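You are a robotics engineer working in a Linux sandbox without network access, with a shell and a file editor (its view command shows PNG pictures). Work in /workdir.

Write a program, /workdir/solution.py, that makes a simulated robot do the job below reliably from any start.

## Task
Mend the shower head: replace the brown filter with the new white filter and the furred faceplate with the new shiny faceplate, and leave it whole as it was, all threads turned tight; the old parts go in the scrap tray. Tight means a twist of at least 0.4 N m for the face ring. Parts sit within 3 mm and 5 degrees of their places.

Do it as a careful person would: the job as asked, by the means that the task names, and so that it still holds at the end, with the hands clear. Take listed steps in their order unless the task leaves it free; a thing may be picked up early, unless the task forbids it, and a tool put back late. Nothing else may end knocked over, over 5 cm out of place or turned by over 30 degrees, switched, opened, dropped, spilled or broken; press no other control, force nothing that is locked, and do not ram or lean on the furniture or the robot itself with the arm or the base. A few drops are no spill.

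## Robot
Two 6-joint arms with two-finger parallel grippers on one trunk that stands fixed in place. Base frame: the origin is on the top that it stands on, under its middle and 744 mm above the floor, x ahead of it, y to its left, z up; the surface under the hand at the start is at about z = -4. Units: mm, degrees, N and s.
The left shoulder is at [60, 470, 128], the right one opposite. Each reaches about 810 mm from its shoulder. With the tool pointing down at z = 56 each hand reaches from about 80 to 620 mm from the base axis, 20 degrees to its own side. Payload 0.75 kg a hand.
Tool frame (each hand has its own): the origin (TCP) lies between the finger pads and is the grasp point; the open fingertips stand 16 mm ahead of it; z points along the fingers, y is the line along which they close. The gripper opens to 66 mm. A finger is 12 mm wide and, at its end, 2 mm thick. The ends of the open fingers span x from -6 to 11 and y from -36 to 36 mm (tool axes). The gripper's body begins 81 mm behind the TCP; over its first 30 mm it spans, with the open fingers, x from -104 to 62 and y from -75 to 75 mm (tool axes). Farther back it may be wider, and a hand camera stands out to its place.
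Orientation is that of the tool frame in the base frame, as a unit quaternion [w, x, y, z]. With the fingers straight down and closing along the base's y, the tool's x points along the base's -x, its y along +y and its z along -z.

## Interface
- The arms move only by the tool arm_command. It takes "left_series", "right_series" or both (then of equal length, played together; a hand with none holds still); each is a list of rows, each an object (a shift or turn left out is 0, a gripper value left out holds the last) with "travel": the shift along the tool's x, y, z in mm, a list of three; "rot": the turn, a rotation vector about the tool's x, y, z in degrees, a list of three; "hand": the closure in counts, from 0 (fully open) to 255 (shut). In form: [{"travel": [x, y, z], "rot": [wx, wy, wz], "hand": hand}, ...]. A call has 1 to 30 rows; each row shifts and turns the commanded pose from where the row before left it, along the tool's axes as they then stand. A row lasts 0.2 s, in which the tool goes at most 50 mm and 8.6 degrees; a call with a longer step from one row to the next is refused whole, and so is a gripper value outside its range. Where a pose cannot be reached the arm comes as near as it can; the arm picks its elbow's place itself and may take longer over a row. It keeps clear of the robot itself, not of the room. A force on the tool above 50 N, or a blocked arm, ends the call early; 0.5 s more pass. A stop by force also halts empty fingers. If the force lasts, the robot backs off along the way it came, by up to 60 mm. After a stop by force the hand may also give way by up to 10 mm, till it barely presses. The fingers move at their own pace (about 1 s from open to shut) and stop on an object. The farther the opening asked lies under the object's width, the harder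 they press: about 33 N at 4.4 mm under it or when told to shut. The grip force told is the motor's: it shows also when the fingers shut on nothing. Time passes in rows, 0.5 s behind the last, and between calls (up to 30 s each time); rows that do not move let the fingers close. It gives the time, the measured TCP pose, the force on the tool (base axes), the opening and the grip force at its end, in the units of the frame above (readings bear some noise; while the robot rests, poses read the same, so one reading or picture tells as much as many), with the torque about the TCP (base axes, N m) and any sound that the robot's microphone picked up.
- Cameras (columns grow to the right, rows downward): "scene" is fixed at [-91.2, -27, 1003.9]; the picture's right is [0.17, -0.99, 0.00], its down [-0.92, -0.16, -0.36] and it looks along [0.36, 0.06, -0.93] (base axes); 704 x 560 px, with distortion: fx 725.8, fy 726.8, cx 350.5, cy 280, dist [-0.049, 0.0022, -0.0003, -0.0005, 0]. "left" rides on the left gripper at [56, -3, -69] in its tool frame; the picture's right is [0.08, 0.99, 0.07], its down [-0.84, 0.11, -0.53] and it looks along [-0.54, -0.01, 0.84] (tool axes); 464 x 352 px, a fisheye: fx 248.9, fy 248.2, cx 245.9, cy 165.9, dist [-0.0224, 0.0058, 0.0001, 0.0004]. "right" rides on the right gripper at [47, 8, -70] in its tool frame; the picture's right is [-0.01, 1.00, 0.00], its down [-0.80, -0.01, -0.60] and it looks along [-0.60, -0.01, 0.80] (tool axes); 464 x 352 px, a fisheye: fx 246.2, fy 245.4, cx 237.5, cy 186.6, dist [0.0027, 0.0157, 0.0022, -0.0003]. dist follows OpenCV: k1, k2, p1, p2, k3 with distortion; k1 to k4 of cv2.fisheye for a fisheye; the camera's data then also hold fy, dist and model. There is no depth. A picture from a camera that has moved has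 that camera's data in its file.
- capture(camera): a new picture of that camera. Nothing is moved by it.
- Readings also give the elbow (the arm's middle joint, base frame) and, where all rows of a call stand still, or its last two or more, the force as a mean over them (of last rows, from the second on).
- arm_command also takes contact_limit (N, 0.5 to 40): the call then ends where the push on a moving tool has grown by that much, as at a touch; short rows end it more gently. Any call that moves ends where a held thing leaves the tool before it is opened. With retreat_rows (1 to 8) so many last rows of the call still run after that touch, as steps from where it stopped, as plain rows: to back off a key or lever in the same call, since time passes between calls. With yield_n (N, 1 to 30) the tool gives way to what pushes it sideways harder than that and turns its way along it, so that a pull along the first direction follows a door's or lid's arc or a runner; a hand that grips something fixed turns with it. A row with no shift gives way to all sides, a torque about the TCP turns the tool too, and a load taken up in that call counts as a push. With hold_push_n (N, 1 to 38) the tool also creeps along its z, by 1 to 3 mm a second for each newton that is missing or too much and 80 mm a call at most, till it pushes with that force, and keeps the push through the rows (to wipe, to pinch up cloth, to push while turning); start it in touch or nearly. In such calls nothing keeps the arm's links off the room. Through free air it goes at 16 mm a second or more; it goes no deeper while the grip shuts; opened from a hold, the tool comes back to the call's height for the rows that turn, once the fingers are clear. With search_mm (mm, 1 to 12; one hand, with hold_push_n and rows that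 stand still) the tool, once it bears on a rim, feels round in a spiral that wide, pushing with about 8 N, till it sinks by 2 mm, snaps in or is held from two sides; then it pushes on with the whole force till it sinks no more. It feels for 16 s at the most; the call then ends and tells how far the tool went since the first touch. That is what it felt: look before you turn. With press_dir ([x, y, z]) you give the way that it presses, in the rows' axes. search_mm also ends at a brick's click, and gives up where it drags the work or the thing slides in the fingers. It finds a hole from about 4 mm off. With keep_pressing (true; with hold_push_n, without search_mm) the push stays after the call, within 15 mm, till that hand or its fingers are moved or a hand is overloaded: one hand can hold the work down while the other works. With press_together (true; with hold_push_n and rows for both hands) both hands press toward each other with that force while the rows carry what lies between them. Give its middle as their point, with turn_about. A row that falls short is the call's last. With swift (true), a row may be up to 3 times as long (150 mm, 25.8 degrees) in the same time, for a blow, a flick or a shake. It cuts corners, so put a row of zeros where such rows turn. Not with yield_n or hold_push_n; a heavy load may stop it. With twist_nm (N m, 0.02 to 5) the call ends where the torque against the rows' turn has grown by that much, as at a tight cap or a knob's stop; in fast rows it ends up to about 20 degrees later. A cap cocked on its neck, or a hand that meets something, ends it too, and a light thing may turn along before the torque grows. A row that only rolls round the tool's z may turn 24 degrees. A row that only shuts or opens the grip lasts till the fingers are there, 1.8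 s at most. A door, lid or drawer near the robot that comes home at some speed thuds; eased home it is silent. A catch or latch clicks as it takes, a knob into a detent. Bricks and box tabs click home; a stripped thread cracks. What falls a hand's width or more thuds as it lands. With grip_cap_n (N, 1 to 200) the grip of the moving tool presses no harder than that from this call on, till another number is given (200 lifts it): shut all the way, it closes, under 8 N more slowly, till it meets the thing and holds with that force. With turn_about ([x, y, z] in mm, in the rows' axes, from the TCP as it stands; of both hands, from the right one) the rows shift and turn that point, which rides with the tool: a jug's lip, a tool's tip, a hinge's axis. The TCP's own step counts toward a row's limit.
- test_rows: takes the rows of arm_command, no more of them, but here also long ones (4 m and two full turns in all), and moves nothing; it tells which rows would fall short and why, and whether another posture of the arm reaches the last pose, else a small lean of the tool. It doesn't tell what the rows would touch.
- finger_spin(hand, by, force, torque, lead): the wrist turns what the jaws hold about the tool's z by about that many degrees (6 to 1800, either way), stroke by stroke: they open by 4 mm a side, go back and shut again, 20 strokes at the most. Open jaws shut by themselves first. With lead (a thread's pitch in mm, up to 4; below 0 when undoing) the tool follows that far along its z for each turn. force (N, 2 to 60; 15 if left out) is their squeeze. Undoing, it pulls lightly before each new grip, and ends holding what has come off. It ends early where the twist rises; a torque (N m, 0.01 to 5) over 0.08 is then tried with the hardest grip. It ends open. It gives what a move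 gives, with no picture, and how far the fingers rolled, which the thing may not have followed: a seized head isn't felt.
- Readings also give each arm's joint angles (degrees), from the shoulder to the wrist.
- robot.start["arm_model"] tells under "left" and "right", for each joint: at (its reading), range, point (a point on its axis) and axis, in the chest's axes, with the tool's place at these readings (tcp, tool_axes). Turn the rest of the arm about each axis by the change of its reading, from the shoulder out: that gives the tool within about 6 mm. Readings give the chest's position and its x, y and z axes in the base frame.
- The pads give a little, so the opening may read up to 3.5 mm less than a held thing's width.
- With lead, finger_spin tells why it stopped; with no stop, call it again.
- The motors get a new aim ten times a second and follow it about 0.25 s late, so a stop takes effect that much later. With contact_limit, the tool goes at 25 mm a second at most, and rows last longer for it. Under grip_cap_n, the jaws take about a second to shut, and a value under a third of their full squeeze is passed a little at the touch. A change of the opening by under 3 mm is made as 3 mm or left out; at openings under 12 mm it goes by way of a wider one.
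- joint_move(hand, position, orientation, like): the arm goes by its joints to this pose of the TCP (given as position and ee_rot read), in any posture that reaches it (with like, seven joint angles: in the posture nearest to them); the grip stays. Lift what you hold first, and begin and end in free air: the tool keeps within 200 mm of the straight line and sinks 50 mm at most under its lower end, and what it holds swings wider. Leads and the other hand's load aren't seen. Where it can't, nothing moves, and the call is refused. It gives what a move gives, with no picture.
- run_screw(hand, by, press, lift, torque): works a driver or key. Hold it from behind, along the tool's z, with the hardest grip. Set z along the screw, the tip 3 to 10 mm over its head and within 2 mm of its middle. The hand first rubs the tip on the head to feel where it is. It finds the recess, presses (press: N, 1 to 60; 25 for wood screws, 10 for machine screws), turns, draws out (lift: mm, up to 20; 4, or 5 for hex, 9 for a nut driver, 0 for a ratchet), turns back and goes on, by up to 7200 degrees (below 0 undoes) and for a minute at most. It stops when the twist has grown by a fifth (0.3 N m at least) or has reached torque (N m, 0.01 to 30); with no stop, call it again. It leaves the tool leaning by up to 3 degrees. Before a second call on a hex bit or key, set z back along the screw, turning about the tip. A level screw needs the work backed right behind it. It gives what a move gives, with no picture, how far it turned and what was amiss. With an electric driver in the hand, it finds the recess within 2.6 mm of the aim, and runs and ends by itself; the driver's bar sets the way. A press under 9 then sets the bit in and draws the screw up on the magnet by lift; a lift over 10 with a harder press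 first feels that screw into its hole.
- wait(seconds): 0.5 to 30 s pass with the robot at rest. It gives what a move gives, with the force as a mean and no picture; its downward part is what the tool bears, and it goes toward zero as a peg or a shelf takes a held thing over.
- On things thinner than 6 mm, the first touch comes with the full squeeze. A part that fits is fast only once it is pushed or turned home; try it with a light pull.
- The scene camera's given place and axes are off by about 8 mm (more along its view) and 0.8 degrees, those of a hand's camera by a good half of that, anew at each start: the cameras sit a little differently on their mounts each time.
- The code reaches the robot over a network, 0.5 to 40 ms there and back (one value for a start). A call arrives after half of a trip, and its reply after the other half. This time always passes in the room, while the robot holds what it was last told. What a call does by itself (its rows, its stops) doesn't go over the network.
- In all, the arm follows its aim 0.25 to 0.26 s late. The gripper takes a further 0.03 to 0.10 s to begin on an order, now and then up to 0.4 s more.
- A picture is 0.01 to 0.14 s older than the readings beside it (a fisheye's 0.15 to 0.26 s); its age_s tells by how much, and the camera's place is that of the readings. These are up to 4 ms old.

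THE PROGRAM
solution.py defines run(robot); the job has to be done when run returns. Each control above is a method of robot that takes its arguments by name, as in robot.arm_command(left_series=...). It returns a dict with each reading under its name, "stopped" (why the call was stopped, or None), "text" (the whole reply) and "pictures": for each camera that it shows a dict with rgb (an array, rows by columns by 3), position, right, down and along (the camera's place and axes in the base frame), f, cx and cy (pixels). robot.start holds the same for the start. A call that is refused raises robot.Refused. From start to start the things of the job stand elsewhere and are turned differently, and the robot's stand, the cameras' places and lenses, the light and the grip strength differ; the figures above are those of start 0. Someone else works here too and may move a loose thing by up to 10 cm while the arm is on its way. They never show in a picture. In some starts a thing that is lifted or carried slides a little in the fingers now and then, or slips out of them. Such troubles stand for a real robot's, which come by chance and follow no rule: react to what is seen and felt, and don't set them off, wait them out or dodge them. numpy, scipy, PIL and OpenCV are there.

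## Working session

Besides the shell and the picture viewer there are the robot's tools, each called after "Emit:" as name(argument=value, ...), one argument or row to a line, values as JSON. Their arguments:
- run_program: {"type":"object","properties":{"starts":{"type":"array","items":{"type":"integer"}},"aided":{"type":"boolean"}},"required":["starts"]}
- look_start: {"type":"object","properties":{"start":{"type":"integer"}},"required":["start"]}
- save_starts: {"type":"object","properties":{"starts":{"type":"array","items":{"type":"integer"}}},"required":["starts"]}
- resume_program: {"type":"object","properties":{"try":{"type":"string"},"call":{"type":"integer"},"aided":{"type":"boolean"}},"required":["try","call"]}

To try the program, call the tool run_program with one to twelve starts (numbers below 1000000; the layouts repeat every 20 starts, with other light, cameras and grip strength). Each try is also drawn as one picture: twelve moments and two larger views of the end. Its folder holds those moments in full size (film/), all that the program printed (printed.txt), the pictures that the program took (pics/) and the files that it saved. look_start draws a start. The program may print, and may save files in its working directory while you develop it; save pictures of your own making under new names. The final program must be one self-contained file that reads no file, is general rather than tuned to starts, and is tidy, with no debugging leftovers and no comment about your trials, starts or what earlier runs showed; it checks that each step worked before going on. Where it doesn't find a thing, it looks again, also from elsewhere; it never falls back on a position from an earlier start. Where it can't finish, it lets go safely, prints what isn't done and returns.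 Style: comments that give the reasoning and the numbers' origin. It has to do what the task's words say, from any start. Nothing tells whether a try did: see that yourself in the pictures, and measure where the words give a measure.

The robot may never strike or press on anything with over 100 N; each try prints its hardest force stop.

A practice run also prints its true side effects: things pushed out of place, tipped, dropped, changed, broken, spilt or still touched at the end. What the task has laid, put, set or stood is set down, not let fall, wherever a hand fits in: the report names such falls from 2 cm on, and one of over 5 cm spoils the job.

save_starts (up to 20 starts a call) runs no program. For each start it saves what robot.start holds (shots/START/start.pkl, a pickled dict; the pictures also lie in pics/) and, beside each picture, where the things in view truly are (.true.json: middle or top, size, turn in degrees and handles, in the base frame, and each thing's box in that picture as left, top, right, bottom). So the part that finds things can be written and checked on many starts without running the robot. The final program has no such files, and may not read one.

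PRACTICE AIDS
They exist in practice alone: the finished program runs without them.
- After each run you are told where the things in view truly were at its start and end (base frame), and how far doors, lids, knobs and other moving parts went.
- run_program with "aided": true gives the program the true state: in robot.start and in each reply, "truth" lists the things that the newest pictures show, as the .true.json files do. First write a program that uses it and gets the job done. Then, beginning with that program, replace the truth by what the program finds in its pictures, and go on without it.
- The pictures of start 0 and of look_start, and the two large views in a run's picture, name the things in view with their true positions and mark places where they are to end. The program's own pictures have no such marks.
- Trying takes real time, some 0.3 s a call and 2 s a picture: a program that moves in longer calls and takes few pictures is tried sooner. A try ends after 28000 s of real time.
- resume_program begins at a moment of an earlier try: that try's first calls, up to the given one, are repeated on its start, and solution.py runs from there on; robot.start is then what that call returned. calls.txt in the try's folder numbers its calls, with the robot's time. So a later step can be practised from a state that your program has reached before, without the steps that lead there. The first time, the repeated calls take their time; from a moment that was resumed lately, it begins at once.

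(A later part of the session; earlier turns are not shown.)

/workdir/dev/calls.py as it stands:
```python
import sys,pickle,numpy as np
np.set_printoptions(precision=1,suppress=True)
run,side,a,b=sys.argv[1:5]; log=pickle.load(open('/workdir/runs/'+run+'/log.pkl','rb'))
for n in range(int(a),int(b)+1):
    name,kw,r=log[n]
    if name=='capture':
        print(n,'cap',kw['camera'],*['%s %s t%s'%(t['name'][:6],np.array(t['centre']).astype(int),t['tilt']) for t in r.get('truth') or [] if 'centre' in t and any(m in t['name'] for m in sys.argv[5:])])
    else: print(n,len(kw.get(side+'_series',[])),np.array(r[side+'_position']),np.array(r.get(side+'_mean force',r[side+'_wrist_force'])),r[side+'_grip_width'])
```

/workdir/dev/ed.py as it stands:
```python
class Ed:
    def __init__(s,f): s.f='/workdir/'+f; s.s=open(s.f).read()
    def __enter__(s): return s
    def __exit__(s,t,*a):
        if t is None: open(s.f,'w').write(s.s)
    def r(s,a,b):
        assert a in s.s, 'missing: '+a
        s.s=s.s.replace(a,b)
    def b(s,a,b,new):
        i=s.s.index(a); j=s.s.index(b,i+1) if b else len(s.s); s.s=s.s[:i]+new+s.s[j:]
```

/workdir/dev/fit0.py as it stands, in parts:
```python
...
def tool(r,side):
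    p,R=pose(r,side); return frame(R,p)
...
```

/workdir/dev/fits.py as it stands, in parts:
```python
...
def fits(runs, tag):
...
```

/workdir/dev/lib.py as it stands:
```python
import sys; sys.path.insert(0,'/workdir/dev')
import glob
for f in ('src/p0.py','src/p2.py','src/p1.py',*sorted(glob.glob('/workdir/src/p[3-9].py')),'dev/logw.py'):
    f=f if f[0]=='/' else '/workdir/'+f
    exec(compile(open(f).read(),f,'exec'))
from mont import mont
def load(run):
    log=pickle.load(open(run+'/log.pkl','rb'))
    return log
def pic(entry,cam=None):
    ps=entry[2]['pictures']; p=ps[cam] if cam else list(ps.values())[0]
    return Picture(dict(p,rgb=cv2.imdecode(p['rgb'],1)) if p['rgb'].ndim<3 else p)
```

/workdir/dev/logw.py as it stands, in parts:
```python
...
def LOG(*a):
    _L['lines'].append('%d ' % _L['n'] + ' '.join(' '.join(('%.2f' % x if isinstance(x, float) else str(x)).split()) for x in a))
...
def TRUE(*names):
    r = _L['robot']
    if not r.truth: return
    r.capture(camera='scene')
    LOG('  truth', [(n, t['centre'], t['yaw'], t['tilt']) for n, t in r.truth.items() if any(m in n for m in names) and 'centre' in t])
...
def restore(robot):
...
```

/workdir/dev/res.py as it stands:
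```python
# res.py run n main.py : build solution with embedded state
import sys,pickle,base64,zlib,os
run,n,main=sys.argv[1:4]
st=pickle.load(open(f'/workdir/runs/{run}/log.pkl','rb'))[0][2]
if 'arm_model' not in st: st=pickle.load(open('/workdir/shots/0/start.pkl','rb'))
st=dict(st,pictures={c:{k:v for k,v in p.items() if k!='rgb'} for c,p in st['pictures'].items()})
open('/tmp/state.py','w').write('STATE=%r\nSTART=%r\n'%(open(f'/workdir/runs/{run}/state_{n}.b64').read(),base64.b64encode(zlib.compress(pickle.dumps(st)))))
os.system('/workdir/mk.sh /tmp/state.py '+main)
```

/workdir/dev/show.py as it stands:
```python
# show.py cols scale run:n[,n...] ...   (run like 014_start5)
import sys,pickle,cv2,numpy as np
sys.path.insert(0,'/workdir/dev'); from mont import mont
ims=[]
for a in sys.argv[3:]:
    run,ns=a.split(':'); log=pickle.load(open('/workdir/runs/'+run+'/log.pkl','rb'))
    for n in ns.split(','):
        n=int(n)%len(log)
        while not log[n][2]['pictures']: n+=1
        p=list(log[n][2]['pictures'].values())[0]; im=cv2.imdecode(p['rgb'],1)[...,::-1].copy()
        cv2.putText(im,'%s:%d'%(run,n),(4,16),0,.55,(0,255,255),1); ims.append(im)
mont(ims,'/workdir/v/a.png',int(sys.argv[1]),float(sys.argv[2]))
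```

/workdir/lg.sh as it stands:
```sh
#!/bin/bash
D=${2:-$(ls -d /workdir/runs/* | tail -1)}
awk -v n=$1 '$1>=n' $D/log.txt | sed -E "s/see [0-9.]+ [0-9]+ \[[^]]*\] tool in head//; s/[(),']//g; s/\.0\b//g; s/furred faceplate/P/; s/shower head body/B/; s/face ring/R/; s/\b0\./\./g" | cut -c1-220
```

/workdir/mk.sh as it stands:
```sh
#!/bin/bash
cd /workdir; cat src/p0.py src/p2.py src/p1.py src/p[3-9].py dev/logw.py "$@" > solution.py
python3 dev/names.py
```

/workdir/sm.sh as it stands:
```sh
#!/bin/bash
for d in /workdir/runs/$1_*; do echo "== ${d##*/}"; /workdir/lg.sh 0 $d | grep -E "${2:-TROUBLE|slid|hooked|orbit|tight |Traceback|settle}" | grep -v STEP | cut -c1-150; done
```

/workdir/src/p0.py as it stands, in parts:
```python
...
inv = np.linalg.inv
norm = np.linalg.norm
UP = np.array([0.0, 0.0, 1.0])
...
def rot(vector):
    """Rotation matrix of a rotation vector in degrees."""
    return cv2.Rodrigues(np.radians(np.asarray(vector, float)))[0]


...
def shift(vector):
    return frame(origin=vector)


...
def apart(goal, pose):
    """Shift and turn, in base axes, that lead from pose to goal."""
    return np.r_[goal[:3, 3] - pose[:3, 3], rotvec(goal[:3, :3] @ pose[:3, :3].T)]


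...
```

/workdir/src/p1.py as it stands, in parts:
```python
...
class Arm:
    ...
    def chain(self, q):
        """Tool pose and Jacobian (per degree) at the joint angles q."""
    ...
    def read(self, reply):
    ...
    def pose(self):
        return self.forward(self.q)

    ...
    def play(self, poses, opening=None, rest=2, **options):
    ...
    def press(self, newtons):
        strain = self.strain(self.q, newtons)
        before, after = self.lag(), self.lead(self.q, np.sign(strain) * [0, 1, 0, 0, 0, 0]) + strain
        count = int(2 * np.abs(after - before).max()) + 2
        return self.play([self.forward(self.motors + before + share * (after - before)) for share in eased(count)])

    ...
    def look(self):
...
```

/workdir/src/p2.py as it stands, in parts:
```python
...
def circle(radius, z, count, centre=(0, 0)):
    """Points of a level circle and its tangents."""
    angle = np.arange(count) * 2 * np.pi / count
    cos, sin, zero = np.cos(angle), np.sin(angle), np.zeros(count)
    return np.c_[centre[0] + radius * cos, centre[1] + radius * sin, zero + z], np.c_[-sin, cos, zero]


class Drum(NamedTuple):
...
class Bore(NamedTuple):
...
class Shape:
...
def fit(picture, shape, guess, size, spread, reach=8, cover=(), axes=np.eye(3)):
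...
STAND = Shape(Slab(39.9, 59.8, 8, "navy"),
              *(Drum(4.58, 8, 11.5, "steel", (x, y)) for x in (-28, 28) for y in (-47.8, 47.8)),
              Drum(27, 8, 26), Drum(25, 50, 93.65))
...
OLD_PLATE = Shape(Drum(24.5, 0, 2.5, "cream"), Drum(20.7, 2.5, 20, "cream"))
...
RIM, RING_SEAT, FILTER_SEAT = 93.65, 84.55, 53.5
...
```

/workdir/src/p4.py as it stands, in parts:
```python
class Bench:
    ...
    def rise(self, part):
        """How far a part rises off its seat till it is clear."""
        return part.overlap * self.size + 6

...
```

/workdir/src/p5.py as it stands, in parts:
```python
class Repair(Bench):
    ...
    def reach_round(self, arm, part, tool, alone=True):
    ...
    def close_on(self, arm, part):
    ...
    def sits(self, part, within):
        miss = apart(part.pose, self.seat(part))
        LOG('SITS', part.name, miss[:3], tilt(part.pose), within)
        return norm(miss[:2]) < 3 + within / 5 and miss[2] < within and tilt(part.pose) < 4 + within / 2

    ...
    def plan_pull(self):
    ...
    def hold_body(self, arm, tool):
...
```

Emit:
run_program(
  starts=[10,100,102,103,104,106,107,108,109,111],
  aided=true,
)

```text
start 10: the program ran to its end; ended at 901 s after 443 calls; force stops 0; side effects: none; picture: runs/040_start10/film.png
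truly, at the start (base frame, mm): white filter middle [127.0, -233.0, 23.0], turned -105.0 degrees; shiny faceplate middle [247.0, -295.0, 4.0], turned 64.0 degrees; face ring middle [290.0, -58.0, 92.0], turned -105.0 degrees; furred faceplate middle [290.0, -58.0, 104.0], turned -105.0 degrees; scrap top [264.0, 241.0, -2.0], turned -133.0 degrees; shower head body middle [290.0, -58.0, 48.0], turned -105.0 degrees; leaflet middle [547.0, -30.0, 126.0], turned -103.0 degrees; scrap tray middle [264.0, 241.0, 8.0], turned -133.0 degrees
truly, at the end (base frame, mm): shiny faceplate middle [290.0, -58.0, 104.0], turned 71.0 degrees; face ring middle [290.0, -58.0, 92.0], turned -114.0 degrees; brown filter middle [240.0, 218.0, 27.0], turned -71.0 degrees; furred faceplate middle [288.0, 265.0, 8.0], turned -18.0 degrees; scrap top [264.0, 241.0, -2.0], turned -133.0 degrees; scrap tray middle [264.0, 241.0, 8.0], turned -133.0 degrees; shower head body middle [290.0, -58.0, 48.0], turned -108.0 degrees
The shower head is mended.

start 100: the program ran to its end; ended at 964 s after 440 calls; force stops 0; side effects: none; picture: runs/040_start100/film.png
truly, at the start (base frame, mm): white filter middle [301.0, -115.0, 22.0], turned -47.0 degrees; shiny faceplate middle [103.0, -8.0, 6.0], turned 15.0 degrees; face ring middle [278.0, 55.0, 85.0], turned -96.0 degrees; furred faceplate middle [278.0, 55.0, 96.0], turned -96.0 degrees; scrap top [134.0, 196.0, 0.0], turned -113.0 degrees; leaflet middle [515.0, -61.0, 124.0], turned -92.0 degrees; shower head body middle [278.0, 55.0, 45.0], turned -96.0 degrees; scrap tray middle [134.0, 196.0, 10.0], turned -113.0 degrees
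truly, at the end (base frame, mm): shiny faceplate middle [278.0, 56.0, 96.0], turned -17.0 degrees; face ring middle [278.0, 55.0, 85.0], turned 13.0 degrees; brown filter middle [119.0, 163.0, 26.0], turned -101.0 degrees; furred faceplate middle [148.0, 232.0, 10.0], turned -142.0 degrees; scrap top [134.0, 196.0, 0.0], turned -113.0 degrees; scrap tray middle [134.0, 196.0, 10.0], turned -113.0 degrees; shower head body middle [278.0, 55.0, 45.0], turned -99.0 degrees; leaflet middle [515.0, -61.0, 124.0], turned -92.0 degrees
The shower head is mended.

start 102: the program ran to its end; ended at 893 s after 447 calls; force stops 0; side effects: none; picture: runs/040_start102/film.png
truly, at the start (base frame, mm): white filter middle [226.0, -263.0, 18.0], turned 164.0 degrees; shiny faceplate middle [170.0, -346.0, 2.0], turned 48.0 degrees; face ring middle [223.0, -14.0, 81.0], turned -87.0 degrees; furred faceplate middle [223.0, -14.0, 91.0], turned -87.0 degrees; scrap top [75.0, 242.0, -4.0], turned -102.0 degrees; shower head body middle [223.0, -14.0, 41.0], turned -87.0 degrees; leaflet middle [428.0, -43.0, 124.0], turned -99.0 degrees; scrap tray middle [75.0, 242.0, 6.0], turned -102.0 degrees
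truly, at the end (base frame, mm): white filter middle [223.0, -14.0, 69.0], turned -179.0 degrees; shiny faceplate middle [222.0, -14.0, 91.0], turned 65.0 degrees; face ring middle [223.0, -14.0, 81.0], turned 140.0 degrees; brown filter middle [68.0, 204.0, 22.0], turned -101.0 degrees; furred faceplate middle [86.0, 278.0, 6.0], turned -94.0 degrees; scrap top [75.0, 242.0, -4.0], turned -102.0 degrees; scrap tray middle [75.0, 242.0, 6.0], turned -102.0 degrees; leaflet middle [428.0, -43.0, 124.0], turned -99.0 degrees; shower head body middle [223.0, -14.0, 41.0], turned -90.0 degrees
Could not scrap the brown filter: stopped in row 4 (right hand): the held thing left the tool; the commanded pose is now the measured one
The shower head is mended.

start 103: the program ran to its end; ended at 911 s after 442 calls; force stops 0; side effects: none; picture: runs/040_start103/film.png
truly, at the start (base frame, mm): white filter middle [233.0, -112.0, 28.0], turned -14.0 degrees; shiny faceplate middle [208.0, -194.0, 10.0], turned -124.0 degrees; face ring middle [322.0, 56.0, 94.0], turned -98.0 degrees; furred faceplate middle [322.0, 56.0, 106.0], turned -98.0 degrees; scrap top [213.0, 215.0, 4.0], turned -126.0 degrees; shower head body middle [322.0, 56.0, 52.0], turned -98.0 degrees; leaflet middle [514.0, -50.0, 130.0], turned -93.0 degrees; scrap tray middle [213.0, 215.0, 14.0], turned -126.0 degrees
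truly, at the end (base frame, mm): shiny faceplate middle [322.0, 57.0, 106.0], turned -129.0 degrees; face ring middle [322.0, 56.0, 94.0], turned 166.0 degrees; brown filter middle [192.0, 184.0, 32.0], turned -84.0 degrees; furred faceplate middle [235.0, 240.0, 14.0], turned -142.0 degrees; scrap top [215.0, 213.0, 4.0], turned -127.0 degrees; scrap tray middle [215.0, 213.0, 14.0], turned -127.0 degrees; shower head body middle [322.0, 56.0, 52.0], turned -101.0 degrees; leaflet middle [514.0, -50.0, 130.0], turned -93.0 degrees
The shower head is mended.

start 104: the program ran to its end; ended at 787 s after 414 calls; force stops 0; side effects: none; picture: runs/040_start104/film.png
truly, at the start (base frame, mm): white filter middle [326.0, -212.0, 17.0], turned -136.0 degrees; shiny faceplate middle [241.0, 31.0, 1.0], turned 150.0 degrees; face ring middle [348.0, 50.0, 80.0], turned -87.0 degrees; furred faceplate middle [348.0, 50.0, 91.0], turned -87.0 degrees; scrap top [228.0, 256.0, -4.0], turned -70.0 degrees; shower head body middle [348.0, 50.0, 40.0], turned -87.0 degrees; scrap tray middle [228.0, 256.0, 6.0], turned -70.0 degrees; leaflet middle [583.0, 70.0, 134.0], turned -88.0 degrees
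truly, at the end (base frame, mm): shiny faceplate middle [347.0, 50.0, 91.0], turned 122.0 degrees; face ring middle [95.0, 48.0, -1.0], turned -69.0 degrees; brown filter middle [242.0, 222.0, 22.0], turned -52.0 degrees; furred faceplate middle [219.0, 291.0, 5.0], turned -97.0 degrees; scrap top [229.0, 256.0, -4.0], turned -70.0 degrees; scrap tray middle [229.0, 256.0, 6.0], turned -70.0 degrees; shower head body middle [348.0, 50.0, 40.0], turned -86.0 degrees
Could not screw the face ring tight: the face ring is not where it was
Could not screw the face ring tight: the face ring is not where it was
Could not screw the face ring tight: the face ring is not where it was
Could not screw the face ring tight: the face ring is not where it was
Could not screw the face ring tight: the face ring is not where it was
Not done: screw the face ring tight; take the hands away

start 106: the program ran to its end; ended at 902 s after 423 calls; force stops 0; side effects: none; picture: runs/040_start106/film.png
truly, at the start (base frame, mm): white filter middle [187.0, -263.0, 19.0], turned 57.0 degrees; shiny faceplate middle [190.0, 55.0, 2.0], turned 179.0 degrees; face ring middle [310.0, 56.0, 81.0], turned -98.0 degrees; furred faceplate middle [310.0, 56.0, 91.0], turned -98.0 degrees; scrap top [270.0, 304.0, -3.0], turned -97.0 degrees; leaflet middle [476.0, -71.0, 128.0], turned -91.0 degrees; shower head body middle [310.0, 56.0, 41.0], turned -98.0 degrees; scrap tray middle [270.0, 304.0, 6.0], turned -97.0 degrees
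truly, at the end (base frame, mm): shiny faceplate middle [310.0, 56.0, 91.0], turned 162.0 degrees; face ring middle [310.0, 56.0, 81.0], turned 165.0 degrees; brown filter middle [267.0, 268.0, 23.0], turned -56.0 degrees; furred faceplate middle [277.0, 339.0, 6.0], turned -128.0 degrees; scrap top [271.0, 304.0, -3.0], turned -97.0 degrees; scrap tray middle [271.0, 304.0, 6.0], turned -97.0 degrees; shower head body middle [310.0, 56.0, 41.0], turned -101.0 degrees; leaflet middle [476.0, -71.0, 128.0], turned -91.0 degrees
The shower head is mended.

start 107: the program ran to its end; ended at 901 s after 434 calls; force stops 0; side effects: none; picture: runs/040_start107/film.png
truly, at the start (base frame, mm): white filter middle [170.0, -283.0, 22.0], turned -7.0 degrees; shiny faceplate middle [125.0, -9.0, 6.0], turned 65.0 degrees; face ring middle [222.0, -30.0, 85.0], turned -96.0 degrees; furred faceplate middle [222.0, -30.0, 96.0], turned -96.0 degrees; scrap top [139.0, 192.0, 1.0], turned -115.0 degrees; leaflet middle [425.0, -73.0, 134.0], turned -86.0 degrees; shower head body middle [222.0, -30.0, 45.0], turned -96.0 degrees; scrap tray middle [139.0, 192.0, 11.0], turned -115.0 degrees
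truly, at the end (base frame, mm): white filter middle [222.0, -30.0, 73.0], turned 0.0 degrees; shiny faceplate middle [221.0, -30.0, 96.0], turned 110.0 degrees; face ring middle [222.0, -30.0, 85.0], turned -133.0 degrees; brown filter middle [125.0, 160.0, 27.0], turned -101.0 degrees; furred faceplate middle [155.0, 220.0, 10.0], turned -141.0 degrees; scrap top [140.0, 191.0, 1.0], turned -115.0 degrees; scrap tray middle [140.0, 191.0, 11.0], turned -115.0 degrees; leaflet middle [425.0, -73.0, 134.0], turned -86.0 degrees; shower head body middle [222.0, -30.0, 45.0], turned -99.0 degrees
The shower head is mended.

start 108: the program ran to its end; ended at 898 s after 436 calls; force stops 0; side effects: none; picture: runs/040_start108/film.png
truly, at the start (base frame, mm): white filter middle [96.0, 6.0, 22.0], turned -99.0 degrees; shiny faceplate middle [108.0, -262.0, 5.0], turned 129.0 degrees; face ring middle [241.0, -11.0, 88.0], turned -103.0 degrees; furred faceplate middle [241.0, -11.0, 100.0], turned -103.0 degrees; scrap top [269.0, 243.0, -2.0], turned -136.0 degrees; leaflet middle [496.0, -155.0, 120.0], turned -93.0 degrees; shower head body middle [241.0, -11.0, 46.0], turned -103.0 degrees; scrap tray middle [269.0, 243.0, 8.0], turned -136.0 degrees
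truly, at the end (base frame, mm): white filter middle [241.0, -11.0, 76.0], turned -42.0 degrees; shiny faceplate middle [241.0, -11.0, 100.0], turned 110.0 degrees; face ring middle [241.0, -11.0, 88.0], turned -127.0 degrees; brown filter middle [246.0, 220.0, 26.0], turned -83.0 degrees; furred faceplate middle [292.0, 267.0, 8.0], turned -11.0 degrees; scrap top [269.0, 243.0, -2.0], turned -136.0 degrees; scrap tray middle [269.0, 243.0, 8.0], turned -136.0 degrees; leaflet middle [496.0, -155.0, 120.0], turned -93.0 degrees; shower head body middle [241.0, -11.0, 46.0], turned -106.0 degrees
The shower head is mended.

start 109: the program ran to its end; ended at 957 s after 470 calls; force stops 0; side effects: none; picture: runs/040_start109/film.png
truly, at the start (base frame, mm): white filter middle [300.0, -112.0, 28.0], turned 27.0 degrees; shiny faceplate middle [334.0, -219.0, 10.0], turned 86.0 degrees; face ring middle [292.0, 12.0, 98.0], turned -88.0 degrees; furred faceplate middle [292.0, 12.0, 109.0], turned -88.0 degrees; scrap top [184.0, 282.0, 4.0], turned -67.0 degrees; shower head body middle [292.0, 12.0, 53.0], turned -88.0 degrees; leaflet middle [502.0, 122.0, 128.0], turned -103.0 degrees; scrap tray middle [184.0, 282.0, 14.0], turned -67.0 degrees
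truly, at the end (base frame, mm): shiny faceplate middle [292.0, 13.0, 109.0], turned 102.0 degrees; face ring middle [292.0, 12.0, 97.0], turned -13.0 degrees; brown filter middle [201.0, 246.0, 32.0], turned -31.0 degrees; furred faceplate middle [175.0, 315.0, 14.0], turned -87.0 degrees; scrap top [186.0, 279.0, 4.0], turned -67.0 degrees; scrap tray middle [186.0, 279.0, 14.0], turned -67.0 degrees; leaflet middle [502.0, 122.0, 128.0], turned -103.0 degrees; shower head body middle [292.0, 12.0, 53.0], turned -91.0 degrees
Could not fit the white filter: the white filter is not where it was
The shower head is mended.

start 111: the program ran to its end; ended at 903 s after 447 calls; force stops 0; side effects: none; picture: runs/040_start111/film.png
truly, at the start (base frame, mm): white filter middle [251.0, -251.0, 24.0], turned 67.0 degrees; shiny faceplate middle [263.0, -40.0, 7.0], turned -115.0 degrees; face ring middle [263.0, 88.0, 89.0], turned -76.0 degrees; furred faceplate middle [263.0, 88.0, 100.0], turned -76.0 degrees; scrap top [245.0, 333.0, 1.0], turned -90.0 degrees; shower head body middle [263.0, 88.0, 48.0], turned -76.0 degrees; scrap tray middle [245.0, 333.0, 10.0], turned -90.0 degrees; leaflet middle [503.0, 33.0, 140.0], turned -63.0 degrees
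truly, at the end (base frame, mm): shiny faceplate middle [263.0, 88.0, 100.0], turned -109.0 degrees; face ring middle [263.0, 88.0, 89.0], turned -13.0 degrees; brown filter middle [246.0, 299.0, 28.0], turned -35.0 degrees; furred faceplate middle [248.0, 367.0, 11.0], turned -102.0 degrees; scrap top [247.0, 332.0, 1.0], turned -90.0 degrees; scrap tray middle [247.0, 332.0, 10.0], turned -90.0 degrees; shower head body middle [263.0, 88.0, 48.0], turned -78.0 degrees
Could not fit the white filter: the white filter is not where it was
The shower head is mended.
```

```bash
cd /workdir && ./lg.sh 0 runs/040_start104 | grep -A32 'STEP screw' | head -40 | cut -c1-150; echo; ./lg.sh 0 runs/040_start102 | grep -B8 -A12 TROUBLE | cut -c1-130; ./sm.sh 040 'tight |hooked|trial' | tr '\n' ';' | sed 's/==/\n/g' | sed -E 's/trial \[[^]]*\] ([.0-9]+) \[[^]]* ([-.0-9]+) *\]/T\2/g' | cut -c1-260
```

```text
326 STEP screw the R tight
326 SITS R [-206.59 33.65 -79.37] .13 15
326 plan R .00 left .00
328 see R .73 88 [ .73 .47 .58 .03 -. -. ]
330 unseen R .08
330 TROUBLE the R is not where it was
331 truth [white filter [348 50 69] -120 0 shiny faceplate [347 50 91] 122 0 R [95 48 -1] -69 0 P [219 291 5] -97 0 B [348 50 40] -86 0 scrap tray [22
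339 STEP screw the R tight
341 unseen R .09
343 candidate R [107.5 45. -7.93]
345 unseen R .32
345 candidate R [ 200. -350. -7.93]
348 candidate R [ 382.5 -282.5 -7.93]
352 candidate R [92.5 35. -7.93]
355 see R .70 77 [-1.35 1.89 4.47 .35 -.44 -. ]
355 SITS R [-253.91 -1.54 -77.04] .56 15
355 plan R 67.52 left .00
357 unseen R .29
357 TROUBLE the R is not where it was
358 truth [white filter [348 50 69] -120 0 shiny faceplate [347 50 91] 122 0 R [95 48 -1] -69 0 P [219 291 5] -97 0 B [348 50 40] -86 0 scrap tray [22
366 STEP screw the R tight
368 unseen R .05
370 candidate R [107.5 45. -7.93]
372 see R .42 50 [ .22 1.71 .29 .62 -1.05 . ]
372 SITS R [-247.34 .78 -81.22] 1.22 15
372 plan R 44.11 left .00
374 unseen R .34
374 TROUBLE the R is not where it was
375 truth [white filter [348 50 69] -120 0 shiny faceplate [347 50 91] 122 0 R [95 48 -1] -69 0 P [219 291 5] -97 0 B [348 50 40] -86 0 scrap tray [22
382 STEP screw the R tight
384 unseen R .07
386 candidate R [107.5 45. -7.93]
388 see R .41 50 [-.01 1.57 -.41 .87 -1.72 . ]
388 SITS R [-247.57 .63 -81.91] 1.93 15
388 plan R 48.75 left .00
390 unseen R .36
390 TROUBLE the R is not where it was
391 truth [white filter [348 50 69] -120 0 shiny faceplate [347 50 91] 122 0 R [95 48 -1] -69 0 P [219 291 5] -97 0 B [348 50 40] -86 0 scrap tray [22
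398 STEP screw the R tight
400 unseen R .07

170 pull 16 [-1.06 2.89 -1.34] -12.79 [ 1.67 .92 -2.72]
172 pull 24 [-1.58 4.56 1.8 ] -14.94 [ 1.61 -.35 -8.47]
174 pull 32 [-1.42 5.13 5.37] -17.01 [ 1.09 -3.05 -18.09]
176 pull 40 [-2.16 5.8 8.73] -16.26 [ 1.03 -3.26 -19.29]
178 pull 48 [-2.3 6.56 12.68] -16.30 [ 1. -3.28 -19.51]
180 pull 56 [-2.05 6.51 18.36] -16.42 [ 1.28 -3.58 -20.1 ]
182 pull 64 [-1.59 6.25 24.43] -16.54 [ 1.3 -3.86 -20.79]
183 ! arm_command 383.30 {stopped: stopped in row 4 right hand: the held thing left the tool; the commanded pose is now the measur
183 TROUBLE stopped in row 4 right hand: the held thing left the tool; the commanded pose is now the measured one
184 truth [white filter [226 -263 18] 164 0 shiny faceplate [170 -346 2] 48 0 R [198 -159 0] -22 0 P [86 278 6] -94 0 B [223 -12 4
193 down brown filter 1 [ 2.6 -2. 2.88] [2.05 .15 7.92]
203 STEP scrap the brown filter
205 unseen brown filter .00
207 candidate brown filter [220. 112.5 -9.68]
209 see brown filter .98 64 [ 1.08 .24 .75 .15 -.19 -. ]
209 SITS brown filter [ 4.84 122.88 -50.47] .25 25
209 plan brown filter .00 left .00
212 see brown filter 1.00 65 [-.23 .19 .09 -.03 .02 -. ]
214 see brown filter .98 64 [-.21 -.11 -.08 -.05 -.02 -. ]
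216 see brown filter .92 60 [-.34 .03 -.21 -.1 -.05 -. ]
219 closed brown filter -1.35

 040_start10;99 T6.4;114 T.22;349 hooked [ .81 .67 -8.06] [-.21 .57 -1.05];437 tight .13 [. .1 .46 .68 .74];
 040_start100;97 T4.35;112 T4.77;127 T.24;337 hooked [ .23 .54 -9.06] [-.35 -.34 -.89];434 tight .16 [. .11 .4 .46 .52 .64 .71 .76];
 040_start102;102 T.5;367 hooked [-.12 -.07 -8.28] [-.17 -.18 -.17];441 tight .10 [. .11 .26 .35 .3 .14 .14 .16 .28 .25 .57 .64 .76];
 040_start103;100 T5.2;120 T-.56;351 hooked [-.07 -.27 -7.58] [-.01 -1.75 -.63];436 tight .15 [. .11 .56 .63 .61 .57 .55 .34 .33 .38 .45 .59 .73];
 040_start104;100 T1.52;115 T-.25;
 040_start106;96 T6.15;112 T-.77;344 hooked [ .62 -.72 -7.67] [-.31 -1.11 -.91];417 tight .15 [. .11 .47 .79];
 040_start107;97 T5.65;112 T-.57;348 hooked [-.37 -.47 -8.22] [ .4 1.62 -.77];428 tight .12 [. .11 .51 .61 .7 .74];
 040_start108;98 T3.14;113 T-.63;339 hooked [-.35 .43 -8.03] [ .61 1.31 -.84];430 tight .15 [. .29 .46 .58 .57 .57 .52 .49 .44 .39 .36 .34 .1 .15 .15 .36 .42 .57 .64 .74];
 040_start109;107 T4.64;126 T.07;377 hooked [ .53 -.44 -4.65] [ .05 -1.37 -.73];464 tight .13 [. .11 .25 .32 .41 .41 .5 .56 .62 .72 .79];
 040_start111;97 T4.64;112 T-.18;359 hooked [ .83 -.49 -9.05] [ 1.34 -1.13 -1.45];441 tight .13 [. .08 .14 .31 .52 .53 .67 .7 .77];
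```

```bash
cd /workdir && python3 dev/calls.py 040_start102 right 152 186 brown body | cut -c1-100; for d in runs/040_* runs/030_start14; do echo $d $(./lg.sh 0 $d | grep -E ' hold ' | cut -d' ' -f3) $(./lg.sh 0 $d | grep -E ' pull [0-9]' | tail -1); done; python3 dev/show.py 3 1 040_start104:345,355,357,372,374 040_start102:145,184
```

```text
152 3 [233.9 -25.4  62.8] [-0.   0.8 -1.4] 65.7
153 3 [233.9 -25.4  62.8] [-0.3  0.5 -1.3] 65.7
154 3 [235.  -25.9  62.7] [-0.8  2.5 -2. ] 65.7
155 9 [235.1 -26.3  62. ] [ 0.   1.7 -1.2] 47.1
156 7 [235.4 -26.3  62.3] [0.4 1.8 0. ] 46.4
157 7 [235.  -25.8  61.8] [-0.8  0.8 10.1] 46.4
158 0 [235.  -25.8  61.7] [-0.8  0.8  9.6] 46.4
159 0 [234.9 -25.8  61.6] [-0.7  1.1  9.6] 46.4
160 cap left brown  [223 -15  69] t0 shower [223 -15  41] t0
161 0 [234.9 -25.8  61.6] [-0.5  0.9  9.6] 46.4
162 cap left brown  [223 -15  69] t0 shower [223 -14  41] t0
163 0 [234.9 -25.8  61.6] [-0.6  1.1  9.4] 46.4
164 cap left brown  [223 -15  69] t0 shower [223 -14  41] t0
165 0 [234.9 -25.8  61.6] [-0.5  1.2  9.8] 46.4
166 0 [234.9 -25.8  61.5] [-0.5  0.9  9.6] 46.4
167 0 [235.  -25.8  61.5] [-0.   1.2  9.3] 46.4
168 0 [234.7 -25.5  61.5] [0.1 3.  8.9] 46.4
169 0 [234.3 -24.6  61.4] [1.7 6.6 7.4] 46.4
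170 6 [234.1 -24.4  59.9] [ 1.   2.9 14.4] 46.4
171 0 [234.2 -24.6  59.1] [ 1.4  5.  13.6] 46.4
172 5 [234.  -25.6  54.2] [ 1.5  1.1 14.2] 46.4
173 0 [233.9 -25.6  54.1] [ 1.8  3.1 13.6] 46.4
174 5 [233.3 -28.2  44.6] [ 1.2  2.4 13.6] 46.0
175 0 [233.1 -28.5  43.4] [ 1.1  3.4 13.8] 44.8
176 6 [233.2 -28.4  43.4] [-1.6 -4.  19.9] 44.8
177 0 [233.2 -28.4  43.2] [-0.9 -2.9 19.2] 44.8
178 4 [233.2 -28.4  43.2] [-1.1 -2.8 19.2] 44.8
179 0 [233.3 -28.6  42.9] [-1.2 -2.8 19. ] 44.5
180 4 [233.4 -28.7  42.6] [-1.3 -2.5 19.8] 44.5
181 0 [233.6 -28.9  42.3] [-1.2 -3.6 20.2] 44.5
182 4 [233.4 -29.   41.9] [-1.2 -3.8 20. ] 44.5
183 0 [231.  -32.9  31.3] [-0.7 -2.5 16.2] 25.5
184 cap scene brown  [224 -15 123] t9 shower [223 -12  42] t3
185 0 [231.  -32.9  31.3] [-1.4 -4.3  2.9] 25.1
186 0 [231.  -32.9  31.3] [-1.1 -3.   1.6] 25.1
runs/040_start10 -2.61 197 pull 48 [-.26 1.87 33.66] -11.97 [-3.68 2.54 .08]
runs/040_start100 -2.01 194 pull 56 [-1.26 2.71 40.63] -4.41 [ 2.1 -.57 1.28]
runs/040_start102 -1.46 182 pull 64 [-1.59 6.25 24.43] -16.54 [ 1.3 -3.86 -20.79]
runs/040_start103 -2.27 196 pull 56 [-1.19 4.82 26.33] -15.68 [ 2.16 -.07 -2.17]
runs/040_start104 -1.40 186 pull 56 [-.12 2. 36.11] -5.70 [ 1.77 -.21 -1.1 ]
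runs/040_start106 -2.13 192 pull 56 [ .25 1.2 29.8 ] -15.83 [-1.66 1.89 1.3 ]
runs/040_start107 -2.44 187 pull 48 [-.48 3.19 27.27] -9.28 [.66 .68 .3 ]
runs/040_start108 -1.87 190 pull 56 [ .84 -.21 39.58] -5.68 [ 1.82 -1.6 -1.2 ]
runs/040_start109 -1.42 195 pull 48 [ .18 .48 38.27] -5.60 [ .29 -.77 .08]
runs/040_start111 -2.53 178 pull 48 [ .62 -.99 39.4 ] -5.24 [ 1.33 -.14 .49]
runs/030_start14 -.89 197 pull 48 [-1.05 4.97 16.26] -17.77 [ 1.8 .2 -1.33]
```

View /workdir/v/a.png

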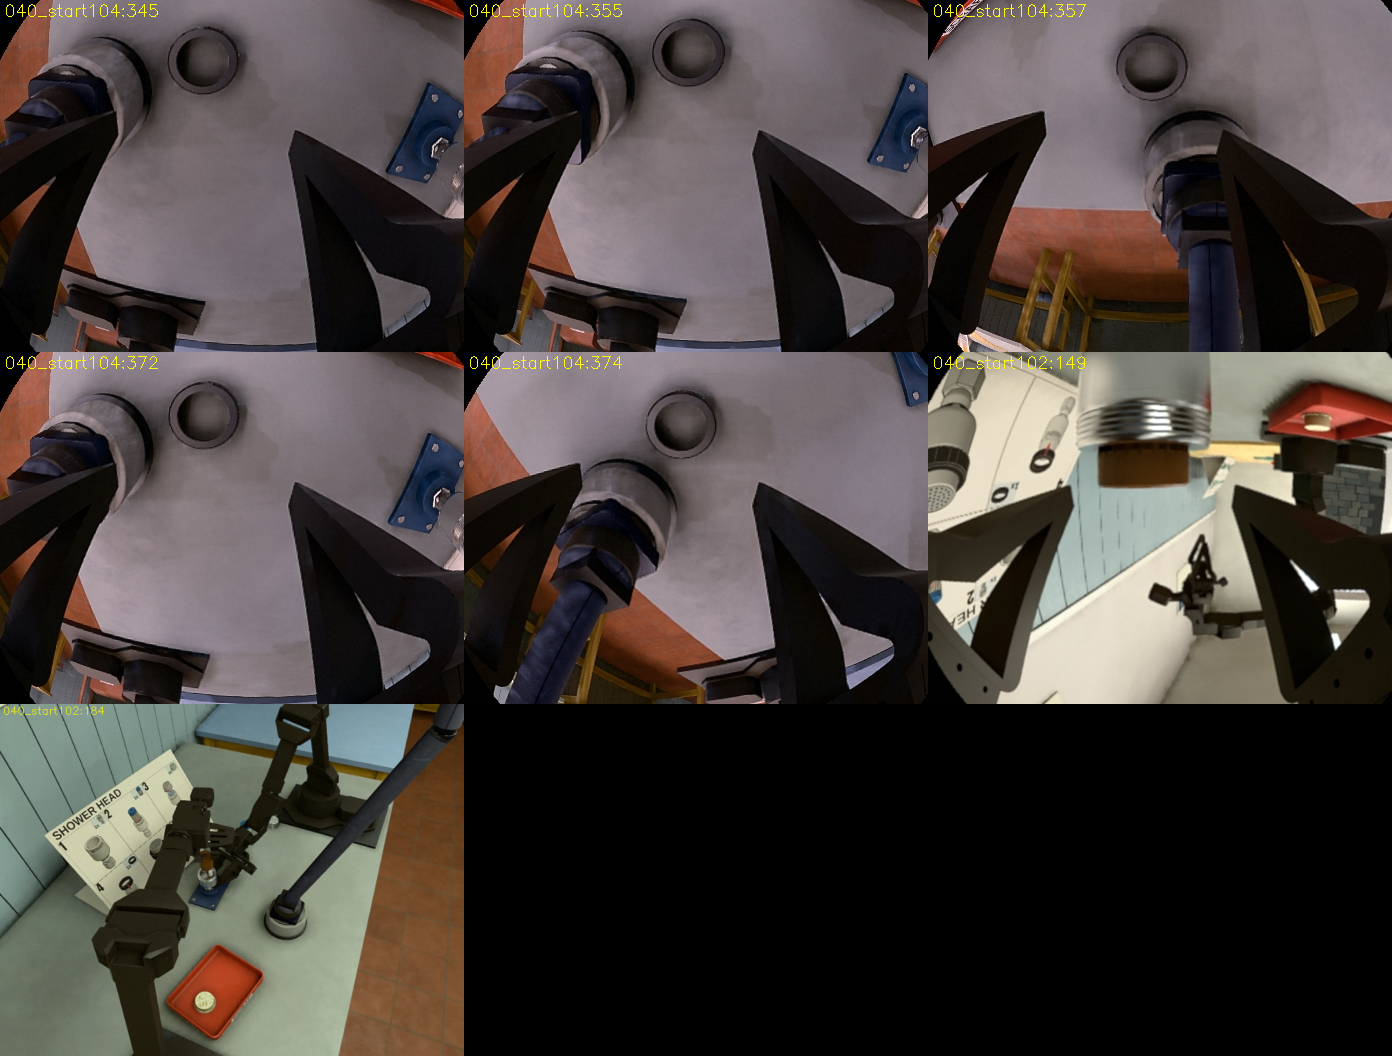

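```bash
cd /workdir && cat > /tmp/ed1.py <<'E'
import sys; sys.path.insert(0,'/workdir/dev')
from ed import Ed
with Ed('src/p1.py') as e:
    e.r('''    def strain(self, q, newtons):
        return -newtons * np.degrees(self.chain(q)[1][2]) / 1000 / self.STIFFNESS
''', '''    def strain(self, q, force):
        return force @ np.degrees(self.chain(q)[1][:3]) / 1000 / self.STIFFNESS
''')
    e.r("self.strain(aim, newtons)", "self.strain(aim, UP * -newtons)")
    e.r('''    def press(self, newtons):
        strain = self.strain(self.q, newtons)''', '''    def press(self, newtons, aside=0.0):
        strain = self.strain(self.q, aside - UP * newtons)''')
E
python3 /tmp/ed1.py; cat > dev/e10.py <<'E'
def main(robot):
    self = restore(robot)
    part, arm, holder = self.old_filter, self.left, self.right
    hold, take = self.plan_pull()
    self.hold_body(holder, hold)
    holder.press(4, 7 * hold[:3, 1]); holder.press(4, 7 * hold[:3, 1]); LOG('wedge', (inv(hold) @ holder.pose)[:3, 3], holder.force); TRUE('body', 'brown')
    take = self.reach_round(arm, part, take, alone=False)
    self.close_on(arm, part)
    start = arm.command; LOG(arm.reply['left_finger_force'], arm.reply['right_finger_force'])
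    for height in range(8, 130, 8):
        arm.play([shift(UP * (height - 4)) @ start, shift(UP * height) @ start])
        holder.read(arm.reply); arm.look()
        LOG('pull', height, apart(arm.pose, take)[:3], arm.force, (inv(hold) @ holder.pose)[:3, 3], holder.force, robot.truth['shower head body']['centre'], robot.truth['shower head body']['tilt'])
        if arm.pose[2, 3] - take[2, 3] > self.rise(part) - 3 or apart(holder.pose, hold)[2] > 9:
            break
E
grep STEP runs/038_start17/log.txt | head -4; python3 dev/res.py 038_start17 141 dev/e10.py
```

```text
0 STEP find the things
58 STEP take the face ring off
114 STEP scrap the furred faceplate
141 STEP scrap the brown filter
```

Emit:
resume_program(
  try="038_start17",
  call=141,
  aided=true,
)

```text
start 17: the program ran to its end; ended at 370 s after 43 calls; force stops 0; side effects: sh body is still touched; sh filter old is still touched; picture: runs/041_start17/film.png
truly, at the start (base frame, mm): white filter middle [219.0, -38.0, 21.0], turned -130.0 degrees; shiny faceplate middle [221.0, -259.0, 5.0], turned 69.0 degrees; face ring middle [298.0, 6.0, 83.0], turned -79.0 degrees; furred faceplate middle [298.0, 6.0, 93.0], turned -79.0 degrees; scrap top [147.0, 144.0, 0.0], turned -92.0 degrees; shower head body middle [298.0, 6.0, 44.0], turned -79.0 degrees; scrap tray middle [147.0, 144.0, 9.0], turned -92.0 degrees; leaflet middle [513.0, 190.0, 139.0], turned -82.0 degrees
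truly, at the end (base frame, mm): white filter middle [219.0, -38.0, 21.0], turned -130.0 degrees; shiny faceplate middle [221.0, -259.0, 5.0], turned 69.0 degrees; face ring middle [317.0, 143.0, 3.0], turned 10.0 degrees; brown filter middle [297.0, 5.0, 128.0], turned -75.0 degrees; furred faceplate middle [150.0, 180.0, 9.0], turned -86.0 degrees; scrap top [147.0, 144.0, 0.0], turned -92.0 degrees; shower head body middle [296.0, 7.0, 44.0], turned -76.0 degrees; scrap tray middle [147.0, 144.0, 9.0], turned -92.0 degrees; leaflet middle [513.0, 190.0, 139.0], turned -82.0 degrees
```

```bash
cd /workdir && ./lg.sh 0
```

```text
1 pull plan 22.84
6 unseen brown filter .40
13 hold -2.23 [-.67 1.52 -.04] [-.92 1.51 14.21]
15 wedge [-1.41 2.7 .83] [9.42 6.6 6.63]
16 truth [brown filter [295 6 72] -76 2 B [296 6 44] -76 2]
19 see brown filter .86 24 [-2.83 .06 -.1 . -.02 . ]
21 see brown filter .90 26 [ .02 .05 -.02 .01 -.02 . ]
23 see brown filter .90 26 [-.21 .23 -.16 .02 -.03 . ]
27 closed brown filter -1.65
27 31.50 32.60
29 pull 8 [-.53 .79 -.42] [ -2.37 3.37 -10.03] [-1.48 2.87 .67] [9.04 6.06 6.64] [296 6 44] 2
31 pull 16 [-.8 1.19 1.61] [ -3.17 4.77 -17.62] [-1.51 3.02 .83] [9.42 6.85 7.19] [296 6 44] 2
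33 pull 24 [-1.12 1.46 6.5 ] [ -2.65 2.94 -18.62] [-1.76 3.12 1.04] [7.65 5.27 7.94] [296 7 44] 2
35 pull 32 [-1.66 1.66 12.95] [ -3.29 3.7 -17.88] [-1.88 3.04 1.2 ] [7.43 4.54 8.64] [296 7 44] 3
37 pull 40 [-1.65 1.91 18.19] [ -2.79 2.79 -18.11] [-1.89 3.13 1.24] [7.13 3.86 8.77] [296 7 44] 3
39 pull 48 [-1.57 2.16 25.04] [ -2.57 2.5 -18.33] [-1.99 3.13 1.22] [7.48 3.63 8.73] [296 7 44] 3
41 pull 56 [-1.95 1.96 31.78] [ -2.41 2.22 -16.52] [-1.99 3.13 1.22] [7.49 3.37 9.02] [296 7 44] 3
43 pull 64 [ 1.17 -.35 55.3 ] [-.48 1.05 -4.31] [-1.89 3.13 1.24] [8.11 3.84 6.67] [296 7 44] 3
```

```bash
cd /workdir && cat > /tmp/ed1.py <<'E'
import sys; sys.path.insert(0,'/workdir/dev')
from ed import Ed
with Ed('src/p5.py') as e:
    e.r('''        arm.press(10)
        LOG('hold\'''', '''        for _ in range(2):
            arm.press(7, 7 * tool[:3, 1])
        LOG('hold\'''')
    e.r("        start = arm.command\n", "        start, level, newtons = arm.command, holder.pose[2, 3], 7\n")
    e.r('''            if arm.force[2] < -12:
                holder.press(min(-arm.force[2] + 2, 30))
''', '''            if holder.pose[2, 3] > level + 2:
                newtons = min(newtons + 5, 25)
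                holder.press(newtons, 7 * hold[:3, 1])
''')
    e.r("if part is self.old_filter and self.sits(part, 25):", "if part is self.old_filter and self.sits(part, 40):")
E
python3 /tmp/ed1.py; cat dev/fits.py dev/fp.py; python3 - <<'E'
import cv2,numpy as np,glob
ims=[]
for n in (345,355,357,372,374,390):
    f=glob.glob('/workdir/runs/040_start104/fit_%04d*ring.jpg'%n)[0]; im=cv2.imread(f)
    g=(im[...,1]>200)&(im[...,2]<100); y,x=np.nonzero(g); cx,cy=int(x.mean()),max(int(y.mean()),100)
    ims.append(cv2.resize(im[cy-100:cy+100,cx-100:cx+100],None,fx=2,fy=2))
cv2.imwrite('/workdir/v/a.png',np.vstack([np.hstack(ims[:3]),np.hstack(ims[3:])]))
E
```

```text
exec(open('/workdir/dev/lib.py').read())
import re
def fits(runs, tag):
    for run in runs:
        log=load(run); txt=open(run+'/log.txt').read().split('\n')
        cal=[l for l in txt if ' calib ' in l][-1]; head=np.array(re.findall(r'\[([^\]]*)\]',cal)[2].split(),float)
        for n,t,cam,blind,pose,size,share in pickle.load(open(run+'/fits.pkl','rb')):
            if t==tag:
                P=pic(log[n]); P.pose=cam; P.blind=cv2.imdecode(blind,0)
                side=log[n][1]['camera']; k=n
                while side+'_grip_width' not in log[k][2]: k-=1
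                held=log[k][2][side+'_finger_force']>5
                where='hand' if held else 'head' if norm(pose[:2,3]-head[:2])<10 else 'table'
                yield run,n,P,pose,size,share,head,where
exec(open('/workdir/dev/fits.py').read())
runs=sorted(glob.glob(sys.argv[1])); rng=np.random.default_rng(0)
SH={'face ring':(RING,RING_SEAT),'furred faceplate':(OLD_PLATE,RIM),'shiny faceplate':(NEW_PLATE,RIM),'brown filter':(OLD_FILTER,FILTER_SEAT),'white filter':(NEW_FILTER,FILTER_SEAT)}
res={}
for tag,(S,seat) in SH.items():
    for run,n,P,pose,size,share,head,where in fits(runs,tag):
        if tag=='face ring' and rng.random()<.5: continue
        cover=[(STAND,shift(head))]+([(OLD_PLATE,shift(head+UP*RIM*size))] if tag=='face ring' else [])
        s=fit(P,S,pose,size,(2,2,3,1.5,1.5,.1),13,cover); res.setdefault((tag,'TRUE '+where),[]).append(s.share)
        if where=='head' and tag!='face ring':
            for t2,(S2,seat2) in SH.items():
                if t2!=tag: res.setdefault((t2,'false on '+tag),[]).append(fit(P,S2,shift(head+UP*seat2*size),size,(2,2,4,1.5,1.5,.1),13,cover).share)
        if where=='table':
            res.setdefault((tag,'false table'),[]).append(fit(P,S,shift(rot(UP*rng.random()*360)[:,0]*70)@pose,size,(8,8,.7,.3,.3,.1),20,cover).share)
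            res.setdefault((tag,'half off'),[]).append((lambda s:s.share*(norm(apart(s.pose,pose))>3))(fit(P,S,shift(rot(UP*rng.random()*360)[:,0]*rng.uniform(10,40))@pose,size,(8,8,.7,.3,.3,.1),13,cover)))
for k in sorted(res):
    v=np.sort(res[k])
    if 'TRUE' in k[1]: print(k,len(v),v[:4],np.median(v).round(2))
    elif v[-1]>.2: print(k,len(v),v[-4:])
```

View /workdir/v/a.png

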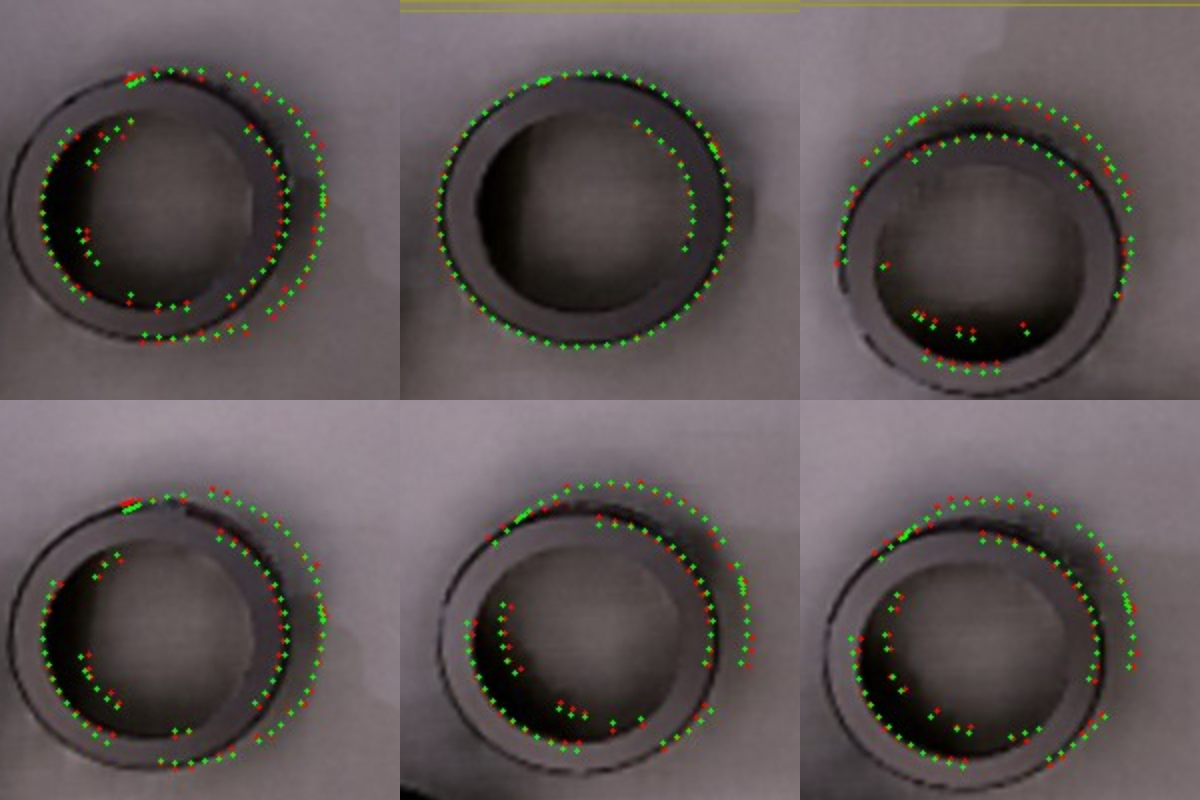

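```bash
cd /workdir && cat dev/lib.py; cat > /tmp/rv.py <<'E'
exec(open('/workdir/dev/fits.py').read())
from multiprocessing import Pool
V={'dark':Shape(Drum(28.45, 0, 16, "dark"), Bore(25.2, 3, 21.4, 16, "dark")),'any':Shape(Drum(28.45, 0, 16, "dark"), Bore(25.2, 3, 21.4, 16, "any"))}
def see(P,S,g,size,spread,reach,cover):
    b=fit(P,S,g,size,spread,reach,cover); first=b
    if b.share<.7:
        for d in circle(7,0,8)[0]:
            s=fit(P,S,shift(d+apart(first.pose,g)[:3]*[1,1,0])@g,size,spread,5,cover)
            if s.score>1.15*b.score and s.share>b.share: b=s
    return first,b
def one(run):
    rng=np.random.default_rng(0); res=[]; log=load(run)
    for run,n,P,pose,size,share,head,where in list(fits([run],'face ring'))+list(fits([run],'no face ring')):
        t=[t for t in log[n][2]['truth'] if t['name']=='face ring']
        if not t or where=='hand': continue
        c=np.array(t[0]['centre'],float); true=shift(c-UP*8*size)
        if norm(pose[:2,3]-c[:2])>25: continue
        cover=[(STAND,shift(head)),(OLD_PLATE,shift(head+UP*RIM*size))]
        g=shift(rot(UP*rng.random()*360)[:,0]*(10 if where=='table' else 3))@true
        f=shift(rot(UP*rng.random()*360)[:,0]*80)@true
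        for k,S in V.items():
            a,b=see(P,S,g,size,(8,8,.7,.3,.3,.1),13,cover)
            res.append((k,where,a.share,norm(a.pose[:2,3]-c[:2]),b.share,norm(b.pose[:2,3]-c[:2])))
            if where=='table':
                a,b=see(P,S,f,size,(8,8,.7,.3,.3,.1),13,cover); res.append((k,'false',a.share,0,b.share*(b.count>12),0))
    return res
res=sum(Pool(8).map(one,sorted(glob.glob('/workdir/runs/040*')+glob.glob('/workdir/runs/038*'))),[])
for k in V:
    for w in ('table','head','false'):
        v=np.array([r[2:] for r in res if r[:2]==(k,w)])
        print(k,w,len(v),'first bad',(v[:,1]>4).sum(),'final bad',(v[:,3]>4).sum(),np.sort(v[:,3])[-3:],'shares',np.sort(v[:,2])[:4],np.median(v[:,2]).round(2),np.sort(v[:,2])[-4:])
E
nproc; time python3 /tmp/rv.py
```

```text
import sys; sys.path.insert(0,'/workdir/dev')
import glob
for f in ('src/p0.py','src/p2.py','src/p1.py',*sorted(glob.glob('/workdir/src/p[3-9].py')),'dev/logw.py'):
    f=f if f[0]=='/' else '/workdir/'+f
    exec(compile(open(f).read(),f,'exec'))
from mont import mont
def load(run):
    log=pickle.load(open(run+'/log.pkl','rb'))
    return log
def pic(entry,cam=None):
    ps=entry[2]['pictures']; p=ps[cam] if cam else list(ps.values())[0]
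    return Picture(dict(p,rgb=cv2.imdecode(p['rgb'],1)) if p['rgb'].ndim<3 else p)
2
dark table 57 first bad 30 final bad 15 [5.88 6.25 6.49] shares [0.41 0.41 0.44 0.45] 0.71 [0.81 0.81 0.82 0.84]
dark head 152 first bad 24 final bad 29 [4.9  4.92 4.96] shares [0.32 0.38 0.44 0.46] 0.85 [0.96 0.98 0.98 1.  ]
dark false 57 first bad 0 final bad 0 [0. 0. 0.] shares [0. 0. 0. 0.] 0.0 [0.2  0.22 0.23 0.25]
any table 57 first bad 32 final bad 16 [5.86 5.91 6.25] shares [0.26 0.36 0.45 0.47] 0.85 [0.94 0.94 0.95 0.95]
any head 152 first bad 25 final bad 31 [ 4.96  8.65 11.98] shares [0.29 0.32 0.38 0.44] 0.85 [0.96 0.98 0.98 1.  ]
any false 57 first bad 0 final bad 0 [0. 0. 0.] shares [0. 0. 0. 0.] 0.0 [0.32 0.34 0.36 0.37]
real	0m30.261s
user	0m55.733s
sys	0m2.895s
```

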